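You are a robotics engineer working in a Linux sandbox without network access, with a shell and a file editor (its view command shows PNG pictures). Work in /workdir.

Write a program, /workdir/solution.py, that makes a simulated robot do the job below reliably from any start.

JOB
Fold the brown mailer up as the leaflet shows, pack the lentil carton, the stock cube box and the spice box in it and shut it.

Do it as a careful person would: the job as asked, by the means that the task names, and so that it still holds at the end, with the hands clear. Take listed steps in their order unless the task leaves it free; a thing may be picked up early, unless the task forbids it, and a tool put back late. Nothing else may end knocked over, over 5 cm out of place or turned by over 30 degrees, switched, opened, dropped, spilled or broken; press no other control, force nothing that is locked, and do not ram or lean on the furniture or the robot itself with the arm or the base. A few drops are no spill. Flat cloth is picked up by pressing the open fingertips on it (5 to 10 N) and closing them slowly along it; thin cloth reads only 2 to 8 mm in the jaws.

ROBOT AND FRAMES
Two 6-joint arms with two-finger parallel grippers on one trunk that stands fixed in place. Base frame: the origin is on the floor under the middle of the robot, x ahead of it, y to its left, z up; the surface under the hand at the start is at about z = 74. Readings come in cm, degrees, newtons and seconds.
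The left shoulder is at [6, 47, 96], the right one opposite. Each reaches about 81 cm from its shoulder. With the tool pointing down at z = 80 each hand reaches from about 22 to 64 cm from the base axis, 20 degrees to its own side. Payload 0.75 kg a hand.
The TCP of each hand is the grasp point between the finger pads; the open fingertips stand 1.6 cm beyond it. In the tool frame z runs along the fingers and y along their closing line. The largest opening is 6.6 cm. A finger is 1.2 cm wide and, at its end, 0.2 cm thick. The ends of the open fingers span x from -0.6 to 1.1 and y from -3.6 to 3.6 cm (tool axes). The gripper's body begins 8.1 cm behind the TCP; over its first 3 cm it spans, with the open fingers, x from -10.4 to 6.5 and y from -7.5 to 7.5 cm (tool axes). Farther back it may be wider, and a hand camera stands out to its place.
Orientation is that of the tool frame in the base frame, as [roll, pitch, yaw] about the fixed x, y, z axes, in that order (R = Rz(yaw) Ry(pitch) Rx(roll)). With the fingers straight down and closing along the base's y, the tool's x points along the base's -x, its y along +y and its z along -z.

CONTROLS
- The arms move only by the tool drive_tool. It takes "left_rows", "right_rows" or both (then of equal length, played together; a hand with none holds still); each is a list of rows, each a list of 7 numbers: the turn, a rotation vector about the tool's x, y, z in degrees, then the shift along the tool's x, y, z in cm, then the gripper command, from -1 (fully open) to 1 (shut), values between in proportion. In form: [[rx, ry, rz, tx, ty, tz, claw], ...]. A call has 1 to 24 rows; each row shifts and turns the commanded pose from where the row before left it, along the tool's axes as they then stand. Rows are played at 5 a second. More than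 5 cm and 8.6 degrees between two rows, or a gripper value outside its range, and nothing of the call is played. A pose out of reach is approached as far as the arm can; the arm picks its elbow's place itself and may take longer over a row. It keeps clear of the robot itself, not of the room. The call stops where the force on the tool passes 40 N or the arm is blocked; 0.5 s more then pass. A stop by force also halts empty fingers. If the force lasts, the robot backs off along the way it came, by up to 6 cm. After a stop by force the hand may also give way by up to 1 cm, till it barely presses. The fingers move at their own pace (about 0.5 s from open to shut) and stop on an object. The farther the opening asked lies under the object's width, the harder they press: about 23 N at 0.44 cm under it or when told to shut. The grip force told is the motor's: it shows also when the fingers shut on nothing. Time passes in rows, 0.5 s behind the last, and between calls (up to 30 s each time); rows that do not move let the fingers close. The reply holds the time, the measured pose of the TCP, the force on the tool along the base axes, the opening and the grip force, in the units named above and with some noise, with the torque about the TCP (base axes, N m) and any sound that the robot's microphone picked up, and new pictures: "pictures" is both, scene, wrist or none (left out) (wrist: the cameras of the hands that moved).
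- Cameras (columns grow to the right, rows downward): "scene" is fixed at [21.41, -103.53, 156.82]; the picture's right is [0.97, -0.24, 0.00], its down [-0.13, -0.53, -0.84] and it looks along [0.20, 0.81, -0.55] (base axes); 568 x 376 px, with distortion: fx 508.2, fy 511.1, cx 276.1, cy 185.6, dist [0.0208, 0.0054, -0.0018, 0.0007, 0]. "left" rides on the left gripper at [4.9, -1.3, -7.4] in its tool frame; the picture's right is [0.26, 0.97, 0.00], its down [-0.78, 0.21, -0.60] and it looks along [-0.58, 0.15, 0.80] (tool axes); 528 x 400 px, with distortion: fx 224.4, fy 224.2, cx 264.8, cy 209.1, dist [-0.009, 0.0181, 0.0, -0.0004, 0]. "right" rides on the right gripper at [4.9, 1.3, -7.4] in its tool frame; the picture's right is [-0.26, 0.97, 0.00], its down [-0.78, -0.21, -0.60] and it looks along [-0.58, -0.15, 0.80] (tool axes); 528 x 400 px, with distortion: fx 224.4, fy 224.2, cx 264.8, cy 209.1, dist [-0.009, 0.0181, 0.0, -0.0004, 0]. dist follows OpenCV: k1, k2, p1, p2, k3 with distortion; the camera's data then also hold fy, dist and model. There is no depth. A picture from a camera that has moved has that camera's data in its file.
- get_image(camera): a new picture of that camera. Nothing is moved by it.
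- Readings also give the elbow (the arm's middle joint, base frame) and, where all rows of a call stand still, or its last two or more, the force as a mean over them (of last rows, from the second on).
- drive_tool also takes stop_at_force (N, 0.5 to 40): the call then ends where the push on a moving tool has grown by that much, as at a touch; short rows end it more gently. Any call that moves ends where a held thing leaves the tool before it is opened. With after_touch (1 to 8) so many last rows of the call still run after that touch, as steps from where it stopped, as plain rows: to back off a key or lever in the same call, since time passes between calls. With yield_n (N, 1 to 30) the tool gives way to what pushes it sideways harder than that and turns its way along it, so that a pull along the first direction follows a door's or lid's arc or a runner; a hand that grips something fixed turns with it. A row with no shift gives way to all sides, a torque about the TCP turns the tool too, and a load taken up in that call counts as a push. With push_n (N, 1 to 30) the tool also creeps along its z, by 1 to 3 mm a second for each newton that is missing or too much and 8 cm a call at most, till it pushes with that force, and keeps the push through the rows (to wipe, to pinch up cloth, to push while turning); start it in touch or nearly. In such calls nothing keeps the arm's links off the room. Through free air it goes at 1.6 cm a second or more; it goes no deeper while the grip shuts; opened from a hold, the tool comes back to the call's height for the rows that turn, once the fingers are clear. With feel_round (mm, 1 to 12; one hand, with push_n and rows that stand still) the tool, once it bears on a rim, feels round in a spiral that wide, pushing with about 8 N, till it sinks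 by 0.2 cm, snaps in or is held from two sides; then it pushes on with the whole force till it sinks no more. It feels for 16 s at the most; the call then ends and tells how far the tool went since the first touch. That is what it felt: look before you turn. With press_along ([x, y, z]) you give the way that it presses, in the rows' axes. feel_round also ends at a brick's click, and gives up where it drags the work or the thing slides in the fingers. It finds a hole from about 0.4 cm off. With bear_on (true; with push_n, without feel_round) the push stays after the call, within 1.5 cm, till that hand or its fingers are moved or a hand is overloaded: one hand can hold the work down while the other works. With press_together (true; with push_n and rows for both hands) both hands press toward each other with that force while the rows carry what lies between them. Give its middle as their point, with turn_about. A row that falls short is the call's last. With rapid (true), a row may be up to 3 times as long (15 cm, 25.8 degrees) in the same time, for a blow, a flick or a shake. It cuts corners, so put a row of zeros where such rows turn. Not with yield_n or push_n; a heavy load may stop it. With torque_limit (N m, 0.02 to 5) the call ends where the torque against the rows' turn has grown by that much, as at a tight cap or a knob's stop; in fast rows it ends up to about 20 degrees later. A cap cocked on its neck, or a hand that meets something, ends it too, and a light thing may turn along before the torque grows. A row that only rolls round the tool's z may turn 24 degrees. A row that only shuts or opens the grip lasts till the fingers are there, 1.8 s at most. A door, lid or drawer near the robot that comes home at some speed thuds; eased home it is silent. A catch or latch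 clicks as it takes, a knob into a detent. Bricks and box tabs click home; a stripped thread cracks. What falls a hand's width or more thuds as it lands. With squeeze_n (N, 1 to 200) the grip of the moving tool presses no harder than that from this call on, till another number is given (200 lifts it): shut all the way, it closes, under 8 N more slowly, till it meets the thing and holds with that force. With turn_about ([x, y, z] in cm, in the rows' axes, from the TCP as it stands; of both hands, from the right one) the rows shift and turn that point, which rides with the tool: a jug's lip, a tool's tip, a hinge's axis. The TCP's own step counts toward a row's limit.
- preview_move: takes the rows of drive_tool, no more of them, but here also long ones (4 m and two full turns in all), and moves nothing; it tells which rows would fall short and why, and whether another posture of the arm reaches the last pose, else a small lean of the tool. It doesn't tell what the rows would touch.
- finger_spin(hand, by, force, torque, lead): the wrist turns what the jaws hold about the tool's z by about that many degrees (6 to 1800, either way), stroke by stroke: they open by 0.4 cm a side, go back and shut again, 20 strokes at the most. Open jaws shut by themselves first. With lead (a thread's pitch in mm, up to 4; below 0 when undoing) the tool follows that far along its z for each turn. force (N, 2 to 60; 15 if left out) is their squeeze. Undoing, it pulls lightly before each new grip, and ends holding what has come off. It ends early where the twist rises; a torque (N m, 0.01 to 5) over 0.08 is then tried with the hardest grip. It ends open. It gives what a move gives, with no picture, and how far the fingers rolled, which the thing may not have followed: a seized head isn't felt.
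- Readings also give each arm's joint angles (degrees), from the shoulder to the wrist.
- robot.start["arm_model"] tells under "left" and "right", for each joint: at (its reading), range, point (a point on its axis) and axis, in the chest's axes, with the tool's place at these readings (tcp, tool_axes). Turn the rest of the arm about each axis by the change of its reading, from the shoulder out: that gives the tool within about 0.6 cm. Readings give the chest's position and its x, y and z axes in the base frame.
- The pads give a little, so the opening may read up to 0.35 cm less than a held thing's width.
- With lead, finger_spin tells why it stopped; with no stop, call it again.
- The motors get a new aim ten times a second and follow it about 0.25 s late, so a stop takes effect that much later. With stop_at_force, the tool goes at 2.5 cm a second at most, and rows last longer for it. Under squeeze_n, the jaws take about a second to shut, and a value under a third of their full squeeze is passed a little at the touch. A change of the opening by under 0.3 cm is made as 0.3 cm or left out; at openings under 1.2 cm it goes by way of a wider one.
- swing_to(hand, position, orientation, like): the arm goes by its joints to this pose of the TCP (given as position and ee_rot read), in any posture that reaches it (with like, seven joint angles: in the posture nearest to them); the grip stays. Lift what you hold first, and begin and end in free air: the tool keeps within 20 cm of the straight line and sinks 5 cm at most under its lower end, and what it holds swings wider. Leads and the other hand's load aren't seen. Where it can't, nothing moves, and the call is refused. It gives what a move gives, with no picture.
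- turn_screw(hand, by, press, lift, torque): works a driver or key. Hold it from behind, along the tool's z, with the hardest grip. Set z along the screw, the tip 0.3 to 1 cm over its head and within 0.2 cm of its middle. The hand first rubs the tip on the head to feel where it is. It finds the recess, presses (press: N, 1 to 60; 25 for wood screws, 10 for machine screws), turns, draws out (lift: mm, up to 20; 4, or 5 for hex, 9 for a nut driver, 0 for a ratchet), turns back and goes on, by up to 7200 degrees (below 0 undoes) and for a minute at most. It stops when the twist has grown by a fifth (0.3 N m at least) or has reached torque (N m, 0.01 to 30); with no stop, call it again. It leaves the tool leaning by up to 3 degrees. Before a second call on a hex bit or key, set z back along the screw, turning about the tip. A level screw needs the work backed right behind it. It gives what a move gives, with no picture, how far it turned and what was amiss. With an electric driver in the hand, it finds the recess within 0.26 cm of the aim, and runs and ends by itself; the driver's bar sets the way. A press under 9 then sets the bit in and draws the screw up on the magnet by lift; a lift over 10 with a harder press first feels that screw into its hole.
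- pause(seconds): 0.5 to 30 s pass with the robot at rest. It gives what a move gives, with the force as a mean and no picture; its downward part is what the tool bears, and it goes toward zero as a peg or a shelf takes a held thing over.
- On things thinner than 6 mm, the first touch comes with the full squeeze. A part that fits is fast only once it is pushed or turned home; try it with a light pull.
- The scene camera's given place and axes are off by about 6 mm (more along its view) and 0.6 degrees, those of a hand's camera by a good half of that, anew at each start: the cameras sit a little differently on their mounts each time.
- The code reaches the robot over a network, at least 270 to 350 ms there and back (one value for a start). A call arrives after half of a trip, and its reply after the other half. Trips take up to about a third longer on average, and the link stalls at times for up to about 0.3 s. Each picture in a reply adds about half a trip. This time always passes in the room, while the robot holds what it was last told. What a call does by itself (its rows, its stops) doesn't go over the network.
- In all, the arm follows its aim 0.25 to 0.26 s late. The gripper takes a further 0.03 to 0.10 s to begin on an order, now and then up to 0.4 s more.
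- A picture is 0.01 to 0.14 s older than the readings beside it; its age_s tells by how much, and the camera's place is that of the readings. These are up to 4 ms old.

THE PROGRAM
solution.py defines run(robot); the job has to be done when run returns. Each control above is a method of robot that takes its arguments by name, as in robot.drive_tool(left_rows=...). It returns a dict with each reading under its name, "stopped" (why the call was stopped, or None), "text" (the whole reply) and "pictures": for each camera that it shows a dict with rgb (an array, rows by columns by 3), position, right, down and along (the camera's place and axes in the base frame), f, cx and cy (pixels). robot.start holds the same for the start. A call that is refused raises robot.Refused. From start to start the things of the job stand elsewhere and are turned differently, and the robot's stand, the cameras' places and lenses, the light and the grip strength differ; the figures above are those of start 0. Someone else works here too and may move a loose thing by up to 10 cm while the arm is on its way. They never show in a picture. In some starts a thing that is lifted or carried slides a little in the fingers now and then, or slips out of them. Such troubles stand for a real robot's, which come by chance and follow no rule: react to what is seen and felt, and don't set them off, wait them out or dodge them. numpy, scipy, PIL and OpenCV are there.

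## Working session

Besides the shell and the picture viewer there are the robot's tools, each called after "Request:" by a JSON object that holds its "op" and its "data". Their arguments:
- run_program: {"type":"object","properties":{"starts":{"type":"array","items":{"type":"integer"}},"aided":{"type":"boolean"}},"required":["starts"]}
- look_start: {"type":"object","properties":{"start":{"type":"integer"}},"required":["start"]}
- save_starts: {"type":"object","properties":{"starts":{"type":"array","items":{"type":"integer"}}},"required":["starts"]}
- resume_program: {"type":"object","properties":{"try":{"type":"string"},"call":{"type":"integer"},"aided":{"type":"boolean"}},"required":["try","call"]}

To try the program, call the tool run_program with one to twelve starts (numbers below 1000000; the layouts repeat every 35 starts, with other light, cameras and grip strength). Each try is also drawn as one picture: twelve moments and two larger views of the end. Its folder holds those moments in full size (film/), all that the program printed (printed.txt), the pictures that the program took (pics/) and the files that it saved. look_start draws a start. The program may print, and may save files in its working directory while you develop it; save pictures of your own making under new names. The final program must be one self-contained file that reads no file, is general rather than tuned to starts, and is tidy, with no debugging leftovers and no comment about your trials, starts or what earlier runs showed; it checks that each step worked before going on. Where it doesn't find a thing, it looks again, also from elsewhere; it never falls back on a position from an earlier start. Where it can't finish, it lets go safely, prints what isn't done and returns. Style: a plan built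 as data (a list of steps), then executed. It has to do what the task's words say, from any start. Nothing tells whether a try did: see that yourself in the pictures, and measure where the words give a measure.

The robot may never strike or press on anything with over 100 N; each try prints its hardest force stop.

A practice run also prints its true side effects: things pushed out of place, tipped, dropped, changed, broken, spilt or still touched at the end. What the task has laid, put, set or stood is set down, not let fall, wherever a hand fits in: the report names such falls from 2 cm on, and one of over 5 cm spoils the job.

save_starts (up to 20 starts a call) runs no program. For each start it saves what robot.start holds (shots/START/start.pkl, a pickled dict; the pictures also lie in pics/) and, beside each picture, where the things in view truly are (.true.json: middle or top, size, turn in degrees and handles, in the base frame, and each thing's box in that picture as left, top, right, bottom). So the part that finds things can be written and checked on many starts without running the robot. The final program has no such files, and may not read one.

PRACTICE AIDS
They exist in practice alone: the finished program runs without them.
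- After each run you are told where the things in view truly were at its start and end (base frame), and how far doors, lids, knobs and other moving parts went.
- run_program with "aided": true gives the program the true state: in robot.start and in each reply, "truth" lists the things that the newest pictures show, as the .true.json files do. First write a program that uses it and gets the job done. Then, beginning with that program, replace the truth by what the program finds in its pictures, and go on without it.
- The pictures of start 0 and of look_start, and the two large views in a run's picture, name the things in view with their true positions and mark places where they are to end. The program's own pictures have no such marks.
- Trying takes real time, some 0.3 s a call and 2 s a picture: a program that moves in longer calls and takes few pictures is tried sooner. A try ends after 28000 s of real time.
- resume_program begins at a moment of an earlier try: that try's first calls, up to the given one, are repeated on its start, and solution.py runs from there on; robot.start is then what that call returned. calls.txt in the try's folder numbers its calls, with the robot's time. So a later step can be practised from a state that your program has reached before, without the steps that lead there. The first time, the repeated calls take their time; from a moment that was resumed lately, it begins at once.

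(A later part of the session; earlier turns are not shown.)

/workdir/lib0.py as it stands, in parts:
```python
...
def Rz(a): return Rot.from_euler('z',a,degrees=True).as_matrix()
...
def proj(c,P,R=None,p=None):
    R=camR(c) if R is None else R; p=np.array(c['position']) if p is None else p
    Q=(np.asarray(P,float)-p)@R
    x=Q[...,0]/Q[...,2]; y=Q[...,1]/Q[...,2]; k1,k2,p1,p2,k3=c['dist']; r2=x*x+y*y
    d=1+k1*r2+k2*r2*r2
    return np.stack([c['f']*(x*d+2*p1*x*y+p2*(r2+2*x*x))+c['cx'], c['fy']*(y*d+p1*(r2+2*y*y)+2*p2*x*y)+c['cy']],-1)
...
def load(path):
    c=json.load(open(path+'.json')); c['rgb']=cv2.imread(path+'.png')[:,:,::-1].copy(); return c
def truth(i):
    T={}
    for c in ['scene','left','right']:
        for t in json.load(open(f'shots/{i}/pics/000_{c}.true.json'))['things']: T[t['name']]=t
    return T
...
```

```bash
mkdir -p /workdir/src; cd /workdir; cat > src/a_geom.py <<'E'
"""Fold a roll-end mailer, pack three small boxes in it and shut it, with two soft arms.

Lengths are in cm and angles in degrees.  The mailer's frame has its origin on the table under the
middle of the floor panel, x toward the lid, y to the left and z up.
"""
import cv2
import numpy as np
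from scipy.ndimage import map_coordinates

TABLE = 74.0
HANDS = ("left", "right")
SIDE = {"left": 1, "right": -1}


class Failed(Exception):
    """A step could not be done."""


# ---------------------------------------------------------------- geometry

def vec(*values):
    return np.array(values, float)


def unit(v):
    v = np.asarray(v, float)
    return v / np.linalg.norm(v, axis=-1, keepdims=True)


def sind(angle):
    return np.sin(np.radians(angle))


def cosd(angle):
    return np.cos(np.radians(angle))


def turn(rotvec):
    """The rotation matrix of a rotation vector in degrees."""
    return cv2.Rodrigues(np.radians(np.asarray(rotvec, float)))[0]


def rotvec(matrix):
    return np.degrees(cv2.Rodrigues(np.ascontiguousarray(matrix))[0].ravel())


def rot_x(angle):
    return turn([angle, 0, 0])


def rot_y(angle):
    return turn([0, angle, 0])


def rot_z(angle):
    return turn([0, 0, angle])


def nearest_rotation(matrix):
    u, _, vt = np.linalg.svd(np.asarray(matrix, float))
    return u @ vt


class Frame:
    """A place with three axes."""

    def __init__(self, p=(0, 0, 0), R=None):
        self.p = np.asarray(p, float)
        self.R = np.eye(3) if R is None else R

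    def __matmul__(self, other):
        return Frame(self.p + self.R @ other.p, self.R @ other.R)

    def inverse(self):
        return Frame(-self.R.T @ self.p, self.R.T)

    def out(self, points):
        """Points of this frame, in the frame it is given in."""
        return np.asarray(points, float) @ self.R.T + self.p

    def into(self, points):
        return (np.asarray(points, float) - self.p) @ self.R

    def nudged(self, six):
        """Shifted by the first three numbers and turned by the last three, in its own axes."""
        return self @ Frame(six[:3], turn(six[3:]))

    def toward(self, other, share):
        return Frame(self.p + share * (other.p - self.p), self.R @ turn(share * rotvec(self.R.T @ other.R)))


def on_table(x, y, yaw):
    return Frame([x, y, TABLE], rot_z(yaw))


def least_squares(residuals, x, rounds=4):
    """Gauss-Newton steps; returns the solution and its information matrix."""
    x = np.array(x, float)
    for _ in range(rounds):
        r = residuals(x)
        J = np.array([residuals(x + 1e-4 * e) - r for e in np.eye(len(x))]).T / 1e-4
        information = J.T @ J
        x -= np.linalg.solve(information + 1e-9 * np.eye(len(x)), J.T @ r)
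    return x, information

E
cat > src/b_model.py <<'E'

# ---------------------------------------------------------------- the mailer

CARD = 0.3


def both_halves(half):
    return half + [(x, -y) for x, y in reversed(half)]


def make_panels():
    """name: (parent, a point of the crease, its axis, outline), all as the blank lies flat."""
    panels = {
        "floor": (None, None, None, both_halves([(-5.9, 9.82), (5.9, 9.82)])),
        "front": ("floor", (-5.9, 0), (0, 1, 0), both_halves([(-10.65, 0.3), (-11.05, 0.87), (-11.68, 1.05),
                                                             (-11.68, 9.5), (-5.9, 9.5)])),
        "back": ("floor", (5.9, 0), (0, -1, 0), both_halves([(5.9, 9.5), (11.7, 9.5)])),
        "lid": ("back", (11.7, 0), (0, -1, 0), both_halves([(11.7, 8.72), (23.18, 8.72)])),
        "flap": ("lid", (23.18, 0), (0, -1, 0), both_halves([(23.18, 8.25), (26.1, 8.25), (27.06, 8.05),
                                                            (27.72, 7.63), (28.17, 6.97), (28.4, 5.94)])),
    }
    ear = [(6.35, 9.5), (6.35, 14.7), (6.72, 15.03), (9.93, 15.03), (11.3, 12.55), (11.5, 9.5)]
    wing = [(12.1, 8.72), (12.3, 9.64), (12.77, 10.5), (13.76, 11.59), (15.4, 12.78), (16.97, 13.63),
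            (20.83, 13.6), (22.55, 8.72)]
    for hand, s in SIDE.items():
        for name, parent, crease, outline in (
                ("front ear", "front", 9.5, [(-x, y) for x, y in ear]),
                ("back ear", "back", 9.5, ear),
                ("outer", "floor", 9.82, [(-6.02, 9.82), (-6.02, 15.63), (6.02, 15.63), (6.02, 9.82)]),
                ("top", hand + " outer", 15.63, [(-5.68, 15.63), (-5.68, 16.32), (5.68, 16.32), (5.68, 15.63)]),
                ("inner", hand + " top", 16.32, [(-5.66, 16.32), (-5.33, 21.97), (5.33, 21.97), (5.66, 16.32)]),
                ("wing", "lid", 8.72, wing)):
            panels[f"{hand} {name}"] = (parent, (0, s * crease), (s, 0, 0), [(x, s * y) for x, y in outline])
    return panels


PANELS = make_panels()
TABS = [(x, s * 22.1) for x in (-3.1, 3.1) for s in (1, -1)]


def panel_frames(angles):
    """For each panel, the frame that takes its points from the flat blank to where they are now."""
    frames = {}
    for name, (parent, point, axis, _) in PANELS.items():
        if parent is None:
            frames[name] = Frame()
        else:
            R = turn(angles.get(name, 0.0) * np.array(axis))
            pivot = vec(*point, CARD / 2)
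            frames[name] = frames[parent] @ Frame(pivot - R @ pivot, R)
    return frames


def outline_raster(outline, scale=20):
    raster = np.zeros((50 * scale, 50 * scale), np.uint8)
    cv2.fillPoly(raster, [np.round((np.array(outline) + (15, 25)) * scale * 16).astype(np.int32)], 1, shift=4)
    return raster > 0


RASTERS = {name: outline_raster(panel[3]) for name, panel in PANELS.items()}


def in_panel(name, points):
    """Which points of the flat blank lie in this panel."""
    index = np.clip(np.round((points[..., :2] + (15, 25)) * 20), 0, 999).astype(int)
    return RASTERS[name][index[..., 1], index[..., 0]]


def panel_edges(name, step=0.45):
    """Points along a panel's outline, with the outward direction at each."""
    outline = np.c_[PANELS[name][3], np.full(len(PANELS[name][3]), CARD / 2)]
    points, outward = [], []
    for a, b in zip(outline, np.roll(outline, -1, axis=0)):
        count = max(1, int(np.linalg.norm(b - a) / step))
        normal = unit(np.cross(b - a, [0, 0, 1]))
        if in_panel(name, (a + b) / 2 + 0.15 * normal):
            normal = -normal
        for share in (np.arange(count) + 0.5) / count:
            point = a + share * (b - a)
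            if not any(abs(point[0] - x) < 1.5 and abs(point[1] - y) < 0.3 for x, y in TABS):
                points.append(point)
                outward.append(normal)
    return np.array(points), np.array(outward)


EDGES = {name: panel_edges(name) for name in PANELS}


def first_hit(frames, origin, rays):
    """How far along each ray the first panel lies (inf for none), and that panel's number."""
    depth = np.full(rays.shape[:-1], np.inf)
    which = np.full(rays.shape[:-1], -1)
    for number, (name, frame) in enumerate(frames.items()):
        start, along = frame.into(origin), rays @ frame.R
        t = (CARD / 2 - start[2]) / np.where(abs(along[..., 2]) < 1e-6, 1e-6, along[..., 2])
        hit = (t > 0) & (t < depth) & in_panel(name, start + t[..., None] * along)
        depth[hit], which[hit] = t[hit], number
    return depth, which

E
cat > src/c_cam.py <<'E'

# ---------------------------------------------------------------- pictures

class Picture:
    """A picture with its lens.  Its frame (x right, y down, z along) is the best estimate so far."""

    def __init__(self, data, frame, hand=None, joints=None):
        self.rgb = np.asarray(data["rgb"], np.float32)
        self.focal = vec(data["f"], data.get("fy", data["f"]))
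        self.centre = vec(data["cx"], data["cy"])
        self.dist = np.array(data.get("dist", np.zeros(5)), float)
        self.frame, self.hand, self.joints = frame, hand, joints
        self.size = vec(self.rgb.shape[1], self.rgb.shape[0])
        self.grey = self.rgb.mean(axis=2)
        self.warmth = (self.rgb[..., 0] - self.rgb[..., 2]) / (self.grey + 15)

    def project(self, points, frame=None):
        q = (frame or self.frame).into(points)
        xy = q[..., :2] / np.maximum(q[..., 2:], 0.5)
        xy = xy / np.maximum(1, np.linalg.norm(xy, axis=-1, keepdims=True) / 2.0)
        x, y = xy[..., 0], xy[..., 1]
        k1, k2, p1, p2, k3 = self.dist
        r2 = x * x + y * y
        radial = 1 + r2 * (k1 + r2 * (k2 + r2 * k3))
        bent = np.stack([x * radial + 2 * p1 * x * y + p2 * (r2 + 2 * x * x),
                         y * radial + 2 * p2 * x * y + p1 * (r2 + 2 * y * y)], axis=-1)
        return np.where(q[..., 2:] > 0.5, bent * self.focal + self.centre, -1000.0)

    def rays(self, pixels):
        """Unit directions through these pixels, in the camera's axes."""
        pixels = np.asarray(pixels, float)
        plain = ((pixels - self.centre) / self.focal).reshape(-1, 1, 2)
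        xy = cv2.undistortPoints(plain, np.eye(3), self.dist).reshape(pixels.shape)
        return unit(np.concatenate([xy, np.ones_like(xy[..., :1])], axis=-1))

    def inside(self, pixels, margin=3):
        return ((pixels > margin) & (pixels < self.size - 1 - margin)).all(axis=-1)

    @staticmethod
    def sample(image, pixels):
        return map_coordinates(image, [pixels[..., 1], pixels[..., 0]], order=1, mode="nearest")

    def normals(self, points, tangents, outward, frame=None):
        """Pixels of edge points, and the unit normals of the edge there that point outward."""
        pixels = self.project(points, frame)
        along = self.project(points + 0.01 * tangents, frame) - pixels + 1e-9
        normal = unit(along[:, ::-1] * (1, -1))
        side = ((self.project(points + 0.01 * outward, frame) - pixels) * normal).sum(axis=1)
        return pixels, normal * np.where(side < 0, -1, 1)[:, None]


def given_frame(data):
    return Frame(data["position"], nearest_rotation(np.array([data["right"], data["down"], data["along"]]).T))


def find_steps(profiles, offsets, width, allowed=None):
    """Where each profile falls most steeply (to a fraction of a sample), and by how much."""
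    total = np.cumsum(np.pad(profiles, ((0, 0), (width + 1, width)), mode="edge"), axis=1)
    n = profiles.shape[1]
    fall = (total[:, width:width + n] - total[:, :n] - total[:, 2 * width + 1:] + total[:, width + 1:width + 1 + n]) / width
    score = fall * (1 - 0.35 * (offsets / offsets[-1]) ** 2)
    best = np.clip((score if allowed is None else np.where(allowed, score, -1e3)).argmax(axis=1), 1, n - 2)
    rows = np.arange(len(best))
    a, b, c = (fall[rows, best + k] for k in (-1, 0, 1))
    fraction = np.clip((a - c) / (2 * np.minimum(a - 2 * b + c, -1e-9)), -1, 1)
    peak = (b >= a) & (b >= c) & (True if allowed is None else allowed[rows, best])
    return offsets[best] + fraction * (offsets[1] - offsets[0]), np.where(peak, b, 0.0)


def finger_edges(opening):
    """Points on the outline of both fingers as a hand camera sees it, in the tool's frame."""
    points, tangents, outward = [], [], []
    for s in (-1, 1):
        near, far, back, pad, middle = (vec(x, s * (opening / 2 + y), z) for x, y, z in (
            (0.892, 0.034, 1.737), (-0.094, -0.005, 1.643), (1.708, 1.663, -2.2), (-1.56, 0.383, -2.6),
            (0.3, 0.5, -0.5)))
        for a, b, shares in ((near, far, np.linspace(0.2, 0.8, 6)), (near, back, np.linspace(0.05, 0.95, 12)),
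                             (far, pad, np.linspace(0.05, 0.95, 12))):
            for share in shares:
                points.append(a + share * (b - a))
                tangents.append(unit(b - a))
                outward.append(unit(points[-1] - middle))
    return np.array(points), np.array(tangents), np.array(outward)


def fit_mount(picture, mount, opening):
    """Where the camera truly sits on the hand, from the dark fingers in its picture."""
    points, tangents, outward = finger_edges(opening)
    spread = vec(0.3, 0.3, 0.35, 0.22, 0.22, 0.22)
    change = np.zeros(6)
    for reach in (32, 24, 14, 8, 4, 3):
        pixels, normal = picture.normals(points, tangents, outward, mount.nudged(change))
        offsets = np.arange(-reach, reach + 0.1, 0.5)
        grey = picture.sample(picture.grey, pixels[:, None] + offsets[:, None] * normal[:, None])
        dark = np.roll(grey, 5, axis=1) < 80
        shift, fall = find_steps(-grey, offsets, 3, dark if reach > 4 else None)
        seen = pixels + shift[:, None] * normal
        weight = (fall > 25) / 0.4

        def gaps(x):
            return ((picture.project(points, mount.nudged(x)) - seen) * normal).sum(axis=1)
        for _ in range(3):
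            robust = weight / np.sqrt(1 + (gaps(change) / (0.2 * reach)) ** 2)
            change, _ = least_squares(lambda x: np.r_[gaps(x) * robust, x / spread], change, 1)
    return mount.nudged(change), np.mean((weight > 0) & (abs(gaps(change)) < 1))


def skyline(picture, box, angles):
    """The edge points of the mailer that this picture should show against the background."""
    frames = panel_frames(angles)
    eye = box.into(picture.frame.p)
    names, flat, points, tangents, outward = [], [], [], [], []
    for name, frame in frames.items():
        edge, normal = EDGES[name]
        names += [name] * len(edge)
        tangent = np.cross(normal, [0, 0, 1])
        sight = unit(edge - frame.into(eye))
        across = unit(np.cross(sight, tangent))
        across *= np.where((across * normal).sum(axis=1) < 0, -1, 1)[:, None]
        facing = (sight * normal).sum(axis=1) < 0
        lift = np.sign(across[:, 2]) * np.where(facing, 0.25, 1.0) * CARD / 2
        flat.append(edge + lift[:, None] * vec(0, 0, 1))
        points.append(frame.out(flat[-1]))
        tangents.append(tangent @ frame.R.T)
        outward.append(across @ frame.R.T)
    flat, points, tangents, outward = map(np.concatenate, (flat, points, tangents, outward))
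    distance = np.linalg.norm(points - eye, axis=1)
    keep = picture.inside(picture.project(box.out(points)))
    for gap in (0.25, 0.6):
        keep &= np.isinf(first_hit(frames, eye, unit(points + gap * outward - eye))[0])
    keep &= abs(first_hit(frames, eye, unit(points - 0.3 * outward - eye))[0] - distance) < 3
    return np.array(names)[keep], flat[keep], points[keep], tangents[keep], outward[keep]


def measure_skyline(picture, box, angles, reach):
    """Looks along the edge normals for the step from brown card to the cooler background."""
    names, flat, points, tangents, outward = skyline(picture, box, angles)
    if not len(names):
        return names, flat, np.zeros((0, 2)), np.zeros((0, 2))
    pixels, normal = picture.normals(box.out(points), tangents @ box.R.T, outward @ box.R.T)
    offsets = np.arange(-reach - 1, reach + 1.1, 0.5)
    line = pixels[:, None] + offsets[:, None] * normal[:, None]
    warmth = picture.sample(picture.warmth, line)
    clear = (picture.sample(picture.free, line) > 0.99) & picture.inside(line)
    shift, fall = find_steps(np.clip(warmth, picture.cool, picture.warm), offsets, 4, clear)
    good = fall > 0.4 * (picture.warm - picture.cool)
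    return names[good], flat[good], (pixels + shift[:, None] * normal)[good], normal[good]

E
python3 - <<'E'
import numpy as np,pickle,json,cv2
from lib0 import *
np.set_printoptions(linewidth=200,suppress=True)
for i in range(0,35,2):
    s=pickle.load(open(f'shots/{i}/start.pkl','rb')); T=truth(i); m=T['brown mailer']; R=Rz(m['yaw']+90)
    out=[]
    for h in ('scene','left','right'):
        c=s['pictures'][h]; f=c['rgb'].astype(float)
        def col(P):
            uv=proj(c,P).round().astype(int); ok=(uv>0).all(1)&(uv<[f.shape[1],f.shape[0]]).all(1); v=f[uv[ok,1],uv[ok,0]]; v=v[v.mean(1)>90]
            if len(v)<3: return '-'
            v=np.median(v,0); return f'{v.mean():3.0f} {(v[0]-v[2])/(v.mean()+15):5.2f} {(v[1]-(v[0]+v[2])/2)/(v.mean()+15):5.2f}'
        g=np.random.rand(300,3)
        out.append(col((g*[26,16,0]-[6,8,0])@R.T+m['centre'])+' ; '+col(np.r_[g*[6,10,0]+[-10,18,0],g*[5,6,0]+[24,11,0],g*[5,6,0]+[24,-17,0]]@R.T+m['centre']))
    print(i,' | '.join(out), np.percentile(s['pictures']['left']['rgb'][250:390,:60].mean(2),[50]),np.percentile(s['pictures']['left']['rgb'][152:162,20:100].mean(2),[50]))
E
```

```text
0 155  0.30  0.01 ; 171 -0.06  0.01 | 184  0.22  0.02 ; 196 -0.07  0.01 | 185  0.22  0.02 ; 200 -0.08  0.02 [24.66666667] [35.]
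2 178  0.25  0.02 ; 195 -0.04  0.02 | 182  0.26  0.00 ; 194 -0.03  0.00 | 160  0.25  0.01 ; 172 -0.05  0.01 [24.66666667] [197.66666667]
4 179  0.32  0.03 ; 197 -0.01  0.03 | 166  0.29  0.01 ; 187 -0.03  0.01 | 197  0.29  0.02 ; 219 -0.02  0.01 [8.] [169.66666667]
6 135  0.06  0.01 ; 125  0.10  0.00 | 159  0.29 -0.01 ; 141  0.09  0.19 | 181  0.20  0.01 ; 163 -0.02 -0.00 [23.66666667] [70.33333333]
8 180  0.18  0.01 ; 195 -0.11  0.01 | 188  0.21 -0.01 ; 199 -0.04 -0.00 | 185  0.21  0.01 ; 189 -0.03  0.02 [30.33333333] [40.66666667]
10 172  0.26 -0.00 ; 181 -0.02  0.00 | 182  0.19  0.01 ; 195 -0.07  0.01 | 194  0.19  0.01 ; 206 -0.07  0.02 [25.] [189.]
12 175  0.17  0.02 ; 190 -0.13  0.01 | 191  0.19  0.01 ; 205 -0.08  0.01 | 201  0.27 -0.01 ; 215 -0.01 -0.00 [27.] [185.83333333]
14 176  0.31  0.01 ; 190  0.03  0.00 | 196  0.25  0.01 ; 206  0.00  0.01 | 181  0.28 -0.00 ; 195  0.02  0.01 [12.] [41.33333333]
16 159  0.37  0.02 ; 177 -0.04  0.02 | 167  0.30  0.00 ; 180 -0.03  0.00 | 168  0.30  0.01 ; 181 -0.04  0.01 [19.] [57.66666667]
18 176  0.29  0.00 ; 203 -0.07 -0.00 | 147  0.35 -0.01 ; 148  0.00  0.03 | 136  0.36 -0.00 ; 146  0.02  0.01 [8.] [23.66666667]
20 155  0.31  0.02 ; 168 -0.05  0.02 | 184  0.24  0.03 ; 207 -0.08  0.02 | 169  0.27  0.02 ; 163 -0.03  0.03 [24.33333333] [181.33333333]
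22 154  0.30  0.04 ; 171 -0.10  0.03 | 177  0.39 -0.01 ; 195  0.05  0.00 | 169  0.30  0.02 ; 184 -0.05  0.01 [7.66666667] [32.]
24 167  0.26  0.01 ; 162  0.03  0.05 | 176  0.12  0.02 ; 158 -0.09  0.20 | 170  0.24  0.01 ; 175 -0.04  0.01 [14.] [178.]
26 194  0.23  0.00 ; 207 -0.04  0.00 | 194  0.18 -0.02 ; 210 -0.08 -0.01 | 195  0.23  0.01 ; 203 -0.02  0.01 [29.] [201.]
28 175  0.20  0.02 ; 187 -0.07  0.02 | 178  0.27  0.02 ; 171 -0.03  0.01 | 170  0.23  0.01 ; 181 -0.06  0.01 [12.66666667] [36.66666667]
30 165  0.35  0.02 ; 184 -0.02  0.02 | 165  0.32  0.02 ; 175 -0.03  0.02 | 156  0.31  0.01 ; 169 -0.04  0.01 [6.66666667] [31.66666667]
32 174  0.33 -0.01 ; 185  0.01 -0.00 | 201  0.22  0.01 ; 222 -0.05  0.01 | 202  0.29 -0.00 ; 206  0.07 -0.01 [33.] [44.33333333]
34 208  0.20  0.02 ; 219 -0.05  0.01 | 194  0.18  0.02 ; 210 -0.08  0.02 | 199  0.22  0.00 ; 216 -0.03  0.01 [30.66666667] [43.33333333]
```

```bash
cd /workdir; python3 - <<'E'
s=open('src/c_cam.py').read()
s=s.replace('''        self.warmth = (self.rgb[..., 0] - self.rgb[..., 2]) / (self.grey + 15)
''','''        self.warmth = (self.rgb[..., 0] - self.rgb[..., 2]) / (self.grey + 15)
        self.green = (self.rgb[..., 1] - (self.rgb[..., 0] + self.rgb[..., 2]) / 2) / (self.grey + 15)
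        black = (self.rgb[..., 0] < 85) & (self.rgb[..., 0] - self.rgb[..., 2] < 12 + 0.3 * self.grey)
        robot = cv2.morphologyEx(black.astype(np.uint8), cv2.MORPH_OPEN, np.ones((6, 6), np.uint8))
        self.free = 1.0 - cv2.dilate(robot, np.ones((7, 7), np.uint8))
        self.cool, self.warm = self.table_and_card_warmth()

    def table_and_card_warmth(self):
        """The two colours that fill the work area, under this camera's colour cast."""
        pixels = np.stack(np.meshgrid(np.arange(4, self.size[0], 5), np.arange(4, self.size[1], 5)), axis=-1)
        spots = self.on_level(pixels, TABLE)
        warmth = self.sample(self.warmth, pixels)
        use = ((abs(spots[..., 0] - 41) < 23) & (abs(spots[..., 1]) < 34) & (self.sample(self.grey, pixels) > 105)
               & (abs(self.sample(self.green, pixels)) < 0.07) & (abs(warmth - 0.12) < 0.35))
        warmth, cool, warm = warmth[use], -0.04, 0.26
        for _ in range(4):
            low = warmth < cool + 0.14
            cool = np.median(warmth[low]) if low.sum() > 25 else cool
            warm = np.percentile(warmth[~low], 35) if (~low).sum() > 25 else cool + 0.3
        return cool, float(np.clip(warm, cool + 0.2, cool + 0.36))

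    def on_level(self, pixels, z):
        rays = self.rays(pixels) @ self.frame.R.T
        return self.frame.p + rays * ((z - self.frame.p[2]) / np.minimum(rays[..., 2:], -1e-3))
''')
open('src/c_cam.py','w').write(s)
E
cat > src/d_arm.py <<'E'

# ---------------------------------------------------------------- arms

JOINTS = [0, 1, 3, 4, 5, 6]
TIP = Frame([0.4, 0, 1.68])
WIDEST = 6.6
FRICTION_LAG = vec(0.1, 0.72, 0.6, 0.25, 0.3, 0.2)
FRICTION_BIAS = vec(0, 0.2, 0, 0.15, 0.08, 0)


def read_frame(reply, hand):
    roll, pitch, yaw = reply[hand + "_ee_rot"]
    return Frame(reply[hand + "_position"], rot_z(yaw) @ rot_y(pitch) @ rot_x(roll))


class Arm:
    """The kinematics of one arm, and what has been learnt about how far its readings are off."""

    def __init__(self, hand, start):
        model = start["arm_model"][hand]
        chest = Frame(start["chest position"], nearest_rotation(np.array(start["chest axes"]).T))
        self.hand = hand
        self.rest = np.array(model["at"])[JOINTS]
        self.limits = np.array(model["range"])[JOINTS]
        self.points = chest.out(np.array(model["point"])[JOINTS])
        self.axes = unit(np.array(model["axis"])[JOINTS] @ chest.R.T)
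        self.rest_tool = chest @ Frame(model["tcp"], nearest_rotation(np.array(model["tool_axes"]).T))
        self.errors = np.zeros(12)
        self.joints = self.rest
        self.read(start)
        self.mount = self.nominal(self.joints).inverse() @ given_frame(start["pictures"][hand])
        self.command = read_frame(start, hand)
        self.aim = self.joints.copy()
        self.lag = np.zeros(6)
        self.trim = np.zeros(6)
        self.opening = WIDEST

    def read(self, reply):
        guess = np.array(reply[self.hand + "_joint angles"])[JOINTS]
        exact, _ = self.solve(read_frame(reply, self.hand), guess)
        self.joints = exact if abs(exact - guess).max() < 1 else guess
        self.width = reply[self.hand + "_width"]
        self.force = np.array(reply[self.hand + "_wrist_force"])

    def chain(self, joints):
        frame, points, axes = Frame(), [], []
        for point, axis, angle in zip(self.points, self.axes, joints - self.rest):
            points.append(frame.out(point))
            axes.append(frame.R @ axis)
            R = turn(axis * angle)
            frame = frame @ Frame(point - R @ point, R)
        return frame @ self.rest_tool, np.array(points), np.array(axes)

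    def nominal(self, joints):
        return self.chain(joints)[0]

    def solve(self, tool, joints):
        """Joint angles near the given ones that put the tool there, and by how much they miss."""
        for _ in range(60):
            now, points, axes = self.chain(joints)
            miss = np.r_[tool.p - now.p, 20 * np.radians(rotvec(tool.R @ now.R.T))]
            if np.linalg.norm(miss) < 0.003:
                break
            J = np.r_[np.cross(axes, now.p - points).T, 20 * axes.T]
            step = np.degrees(np.linalg.solve(J.T @ J + 0.3 * np.eye(6), J.T @ miss))
            joints = np.clip(joints + step * min(1, 15 / abs(step).max()), *self.limits.T)
        return joints, np.linalg.norm(miss)

    def slip(self, joints, errors):
        """True minus read joint angles: an offset for each, and a sag that grows with the lever of the hand."""
        tool, points, axes = self.chain(joints)
        lever = np.cross(tool.out([0, 0, -10]) - points, [0, 0, -1])
        sag = np.zeros(6)
        sag[[1, 2, 4]] = errors[6:9] * ((lever * axes).sum(axis=1)[[1, 2, 4]] / (50, 30, 10))
        return errors[:6] + sag

    def true_tool(self, joints, errors=None):
        errors = self.errors if errors is None else errors
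        return self.nominal(joints + self.slip(joints, errors)) @ Frame(errors[9:12])

    def joints_for(self, tip, near):
        """The readings at which the fingertips truly stand there."""
        true, miss = self.solve(tip @ TIP.inverse() @ Frame(-self.errors[9:12]), near + self.slip(near, self.errors))
        return true - self.slip(true - self.errors[:6], self.errors), miss

    @property
    def tip(self):
        return self.true_tool(self.joints) @ TIP

E
cat > t1.py <<'E'
import pickle,glob
for f in sorted(glob.glob('src/[a-d]_*.py')): exec(open(f).read())
from lib0 import truth
np.set_printoptions(linewidth=200,suppress=True)
L=pickle.load(open('runs/005_start0/log.pkl','rb'))
m=truth(0)['brown mailer']; box=on_table(*m['centre'][:2],m['yaw']+90)
for h in HANDS:
    arm=Arm(h,L[0]); m0=arm.mount
    pic=Picture(L[0]['pictures'][h],given_frame(L[0]['pictures'][h]))
    arm.mount,ok=fit_mount(pic,m0,arm.width); print(h,ok,(arm.mount.p-m0.p).round(2))
    V=[]
    for i,l in enumerate(L):
        if h not in l['pictures'] or i in (2,3,4,5): continue
        arm.read(l); f0=arm.nominal(arm.joints)@arm.mount; pic=Picture(l['pictures'][h],f0); x=np.zeros(6)
        for reach in (25,16,8,4,3):
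            names,flat,seen,n=measure_skyline(pic,box,{},reach); P=box.out(flat)
            gaps=lambda x:((pic.project(P,f0.nudged(x))-seen)*n).sum(1)
            for _ in range(3):
                w=1/np.sqrt(1+(gaps(x)/(0.15*reach))**2)/0.5
                x,I=least_squares(lambda x:np.r_[gaps(x)*w,x/vec(1,1,1,3,3,3)],x,1)
            pic.frame=f0.nudged(x)
        t=pic.frame@arm.mount.inverse()@TIP; t0=arm.tip
        print(i,len(P),np.median(abs(gaps(x))).round(2),(t.p-t0.p).round(2),rotvec(t.R@t0.R.T).round(1),np.sqrt(np.diag(np.linalg.inv(I))).round(2),round(pic.cool,2),round(pic.warm,2))
        V.append((arm.joints,t))
    for nm,sp in (('off',[2]*6+[1e-3]*3+[1e-3]*3),('off+tool',[2]*6+[1e-3]*3+[.5]*3),('all',[3]*6+[2]*3+[.5]*3)):
        def res(e):
            o=[]
            for q,t in V:
                u=arm.true_tool(q,e)@TIP; o+=list((u.p-t.p)/0.1)+list(rotvec(u.R@t.R.T)/0.3)
            return np.r_[o,e/sp]
        e,_=least_squares(res,np.zeros(12)); r=res(e)[:-12].reshape(-1,6)*([.1]*3+[.3]*3)
        print(nm,e.round(2),r.std(0).round(2))
    print(r.round(2))
E
python3 t1.py
```

```text
left 1.0 [0.01 0.02 0.08]
0 150 0.11 [ 0.05 -0.28  0.17] [-0.1 -1.   1.2] [0.09 0.11 0.05 0.14 0.11 0.07] -0.08 0.21
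1 45 0.07 [0.2  0.06 0.22] [-0.5 -0.8  1. ] [0.63 0.42 0.23 0.69 0.93 0.6 ] -0.08 0.2
24 241 0.1 [-0.02 -0.28  0.06] [-0.4 -1.1  1.1] [0.04 0.05 0.02 0.06 0.06 0.05] -0.08 0.2
25 207 0.11 [-0.07 -0.24  0.06] [-0.3 -1.1  0.9] [0.02 0.02 0.01 0.04 0.03 0.03] -0.08 0.2
26 153 0.09 [-0.03 -0.24  0.11] [-0.1 -1.2  1. ] [0.02 0.04 0.03 0.07 0.04 0.04] -0.08 0.22
27 155 0.09 [-0.2  -0.25  0.15] [-0.8 -0.6  0.6] [0.03 0.02 0.01 0.04 0.05 0.04] -0.09 0.22
28 87 0.12 [ 0.05 -0.26  0.09] [-0.2 -0.9  1.1] [0.08 0.11 0.02 0.31 0.21 0.16] -0.08 0.22
29 94 0.17 [-0.01 -0.13 -0.18] [ 0.6 -1.8  0.9] [0.06 0.04 0.03 0.09 0.19 0.07] -0.09 0.22
30 132 0.12 [ 0.02 -0.22 -0.12] [ 0.  -1.3  1.1] [0.02 0.03 0.01 0.06 0.05 0.03] -0.09 0.21
31 191 0.13 [-0.08  0.2  -0.16] [ 0.8 -0.2  1. ] [0.02 0.01 0.01 0.03 0.04 0.02] -0.09 0.21
off [ 0.46 -0.34  0.44 -0.75 -1.01  1.72  0.   -0.    0.   -0.   -0.   -0.  ] [0.05 0.08 0.1  0.14 0.21 0.06]
off+tool [ 0.5  -0.24  0.48 -0.74 -1.08  1.75  0.   -0.    0.   -0.04  0.02 -0.11] [0.05 0.07 0.09 0.13 0.21 0.06]
all [ 0.52 -0.89  1.29 -0.74 -0.99  1.77  0.58 -0.87  0.66 -0.07  0.03 -0.03] [0.04 0.07 0.06 0.12 0.23 0.06]
[[ 0.04  0.08 -0.08 -0.19 -0.17  0.09]
 [-0.07 -0.17 -0.11  0.25 -0.47  0.05]
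 [ 0.05  0.03  0.04 -0.06  0.04 -0.06]
 [ 0.01  0.02  0.03 -0.02  0.17 -0.07]
 [ 0.03 -0.06 -0.04 -0.03  0.15 -0.11]
 [-0.01  0.04  0.05  0.08  0.25  0.01]
 [-0.   -0.04 -0.04  0.08 -0.16  0.04]
 [ 0.08  0.04  0.01 -0.13  0.29  0.  ]
 [-0.    0.    0.04 -0.03  0.02 -0.02]
 [-0.05  0.01  0.07 -0.07  0.21 -0.04]]
right 1.0 [-0.26  0.06  0.27]
0 169 0.1 [0.4  0.08 0.16] [-2.1 -2.3  0.5] [0.08 0.05 0.02 0.07 0.1  0.05] -0.09 0.21
1 120 0.11 [ 0.51 -0.17  0.2 ] [-2.3 -1.9  1. ] [0.08 0.11 0.04 0.15 0.13 0.07] -0.08 0.2
15 213 0.13 [ 0.44 -0.02  0.1 ] [-1.6 -2.3  1. ] [0.05 0.05 0.01 0.06 0.07 0.05] -0.08 0.21
16 218 0.17 [0.19 0.09 0.09] [-1.5 -1.7  2.1] [0.01 0.02 0.01 0.03 0.03 0.03] -0.08 0.21
17 144 0.14 [0.16 0.07 0.13] [-2.1 -1.6  1.8] [0.02 0.04 0.03 0.09 0.05 0.03] -0.08 0.22
18 158 0.12 [-0.04  0.3   0.09] [-0.9 -1.6  2.3] [0.04 0.03 0.01 0.05 0.06 0.04] -0.08 0.21
19 100 0.16 [0.24 0.17 0.03] [-2.7 -1.8  0.9] [0.05 0.05 0.01 0.12 0.1  0.08] -0.08 0.22
20 103 0.15 [ 0.18 -0.25 -0.13] [-2.3 -2.2  2.2] [0.05 0.04 0.02 0.11 0.16 0.06] -0.09 0.22
21 135 0.18 [ 0.33 -0.02  0.  ] [-1.7 -2.1  1.7] [0.02 0.02 0.01 0.05 0.04 0.03] -0.09 0.22
22 190 0.09 [-0.82  0.13 -0.28] [-1.4 -0.7  2.9] [0.02 0.01 0.01 0.03 0.03 0.02] -0.08 0.22
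off [ 1.11  0.27 -0.55 -3.07  0.33  0.94 -0.   -0.    0.   -0.    0.   -0.  ] [0.08 0.08 0.04 0.19 0.2  0.11]
off+tool [ 1.09  0.38 -0.44 -3.08  0.22  0.91 -0.   -0.   -0.   -0.06  0.06 -0.15] [0.08 0.05 0.04 0.18 0.21 0.11]
all [ 1.08  0.45 -0.21 -3.07  0.25  0.9  -0.08 -0.31  0.02 -0.05  0.06 -0.15] [0.07 0.05 0.04 0.2  0.22 0.11]
[[-0.04 -0.07 -0.04  0.2  -0.15  0.03]
 [ 0.01  0.04 -0.02  0.12 -0.25 -0.13]
 [-0.07  0.06  0.04 -0.06 -0.12  0.04]
 [ 0.   -0.04  0.01 -0.16 -0.01 -0.02]
 [ 0.   -0.01 -0.05  0.03 -0.1  -0.05]
 [-0.1   0.05  0.02 -0.25 -0.05 -0.12]
 [-0.05 -0.11  0.03  0.49 -0.13  0.24]
 [ 0.16 -0.02  0.01  0.05  0.54 -0.11]
 [-0.05 -0.04 -0.08 -0.06 -0.25  0.04]
 [ 0.05  0.01  0.03  0.13  0.15  0.09]]
```

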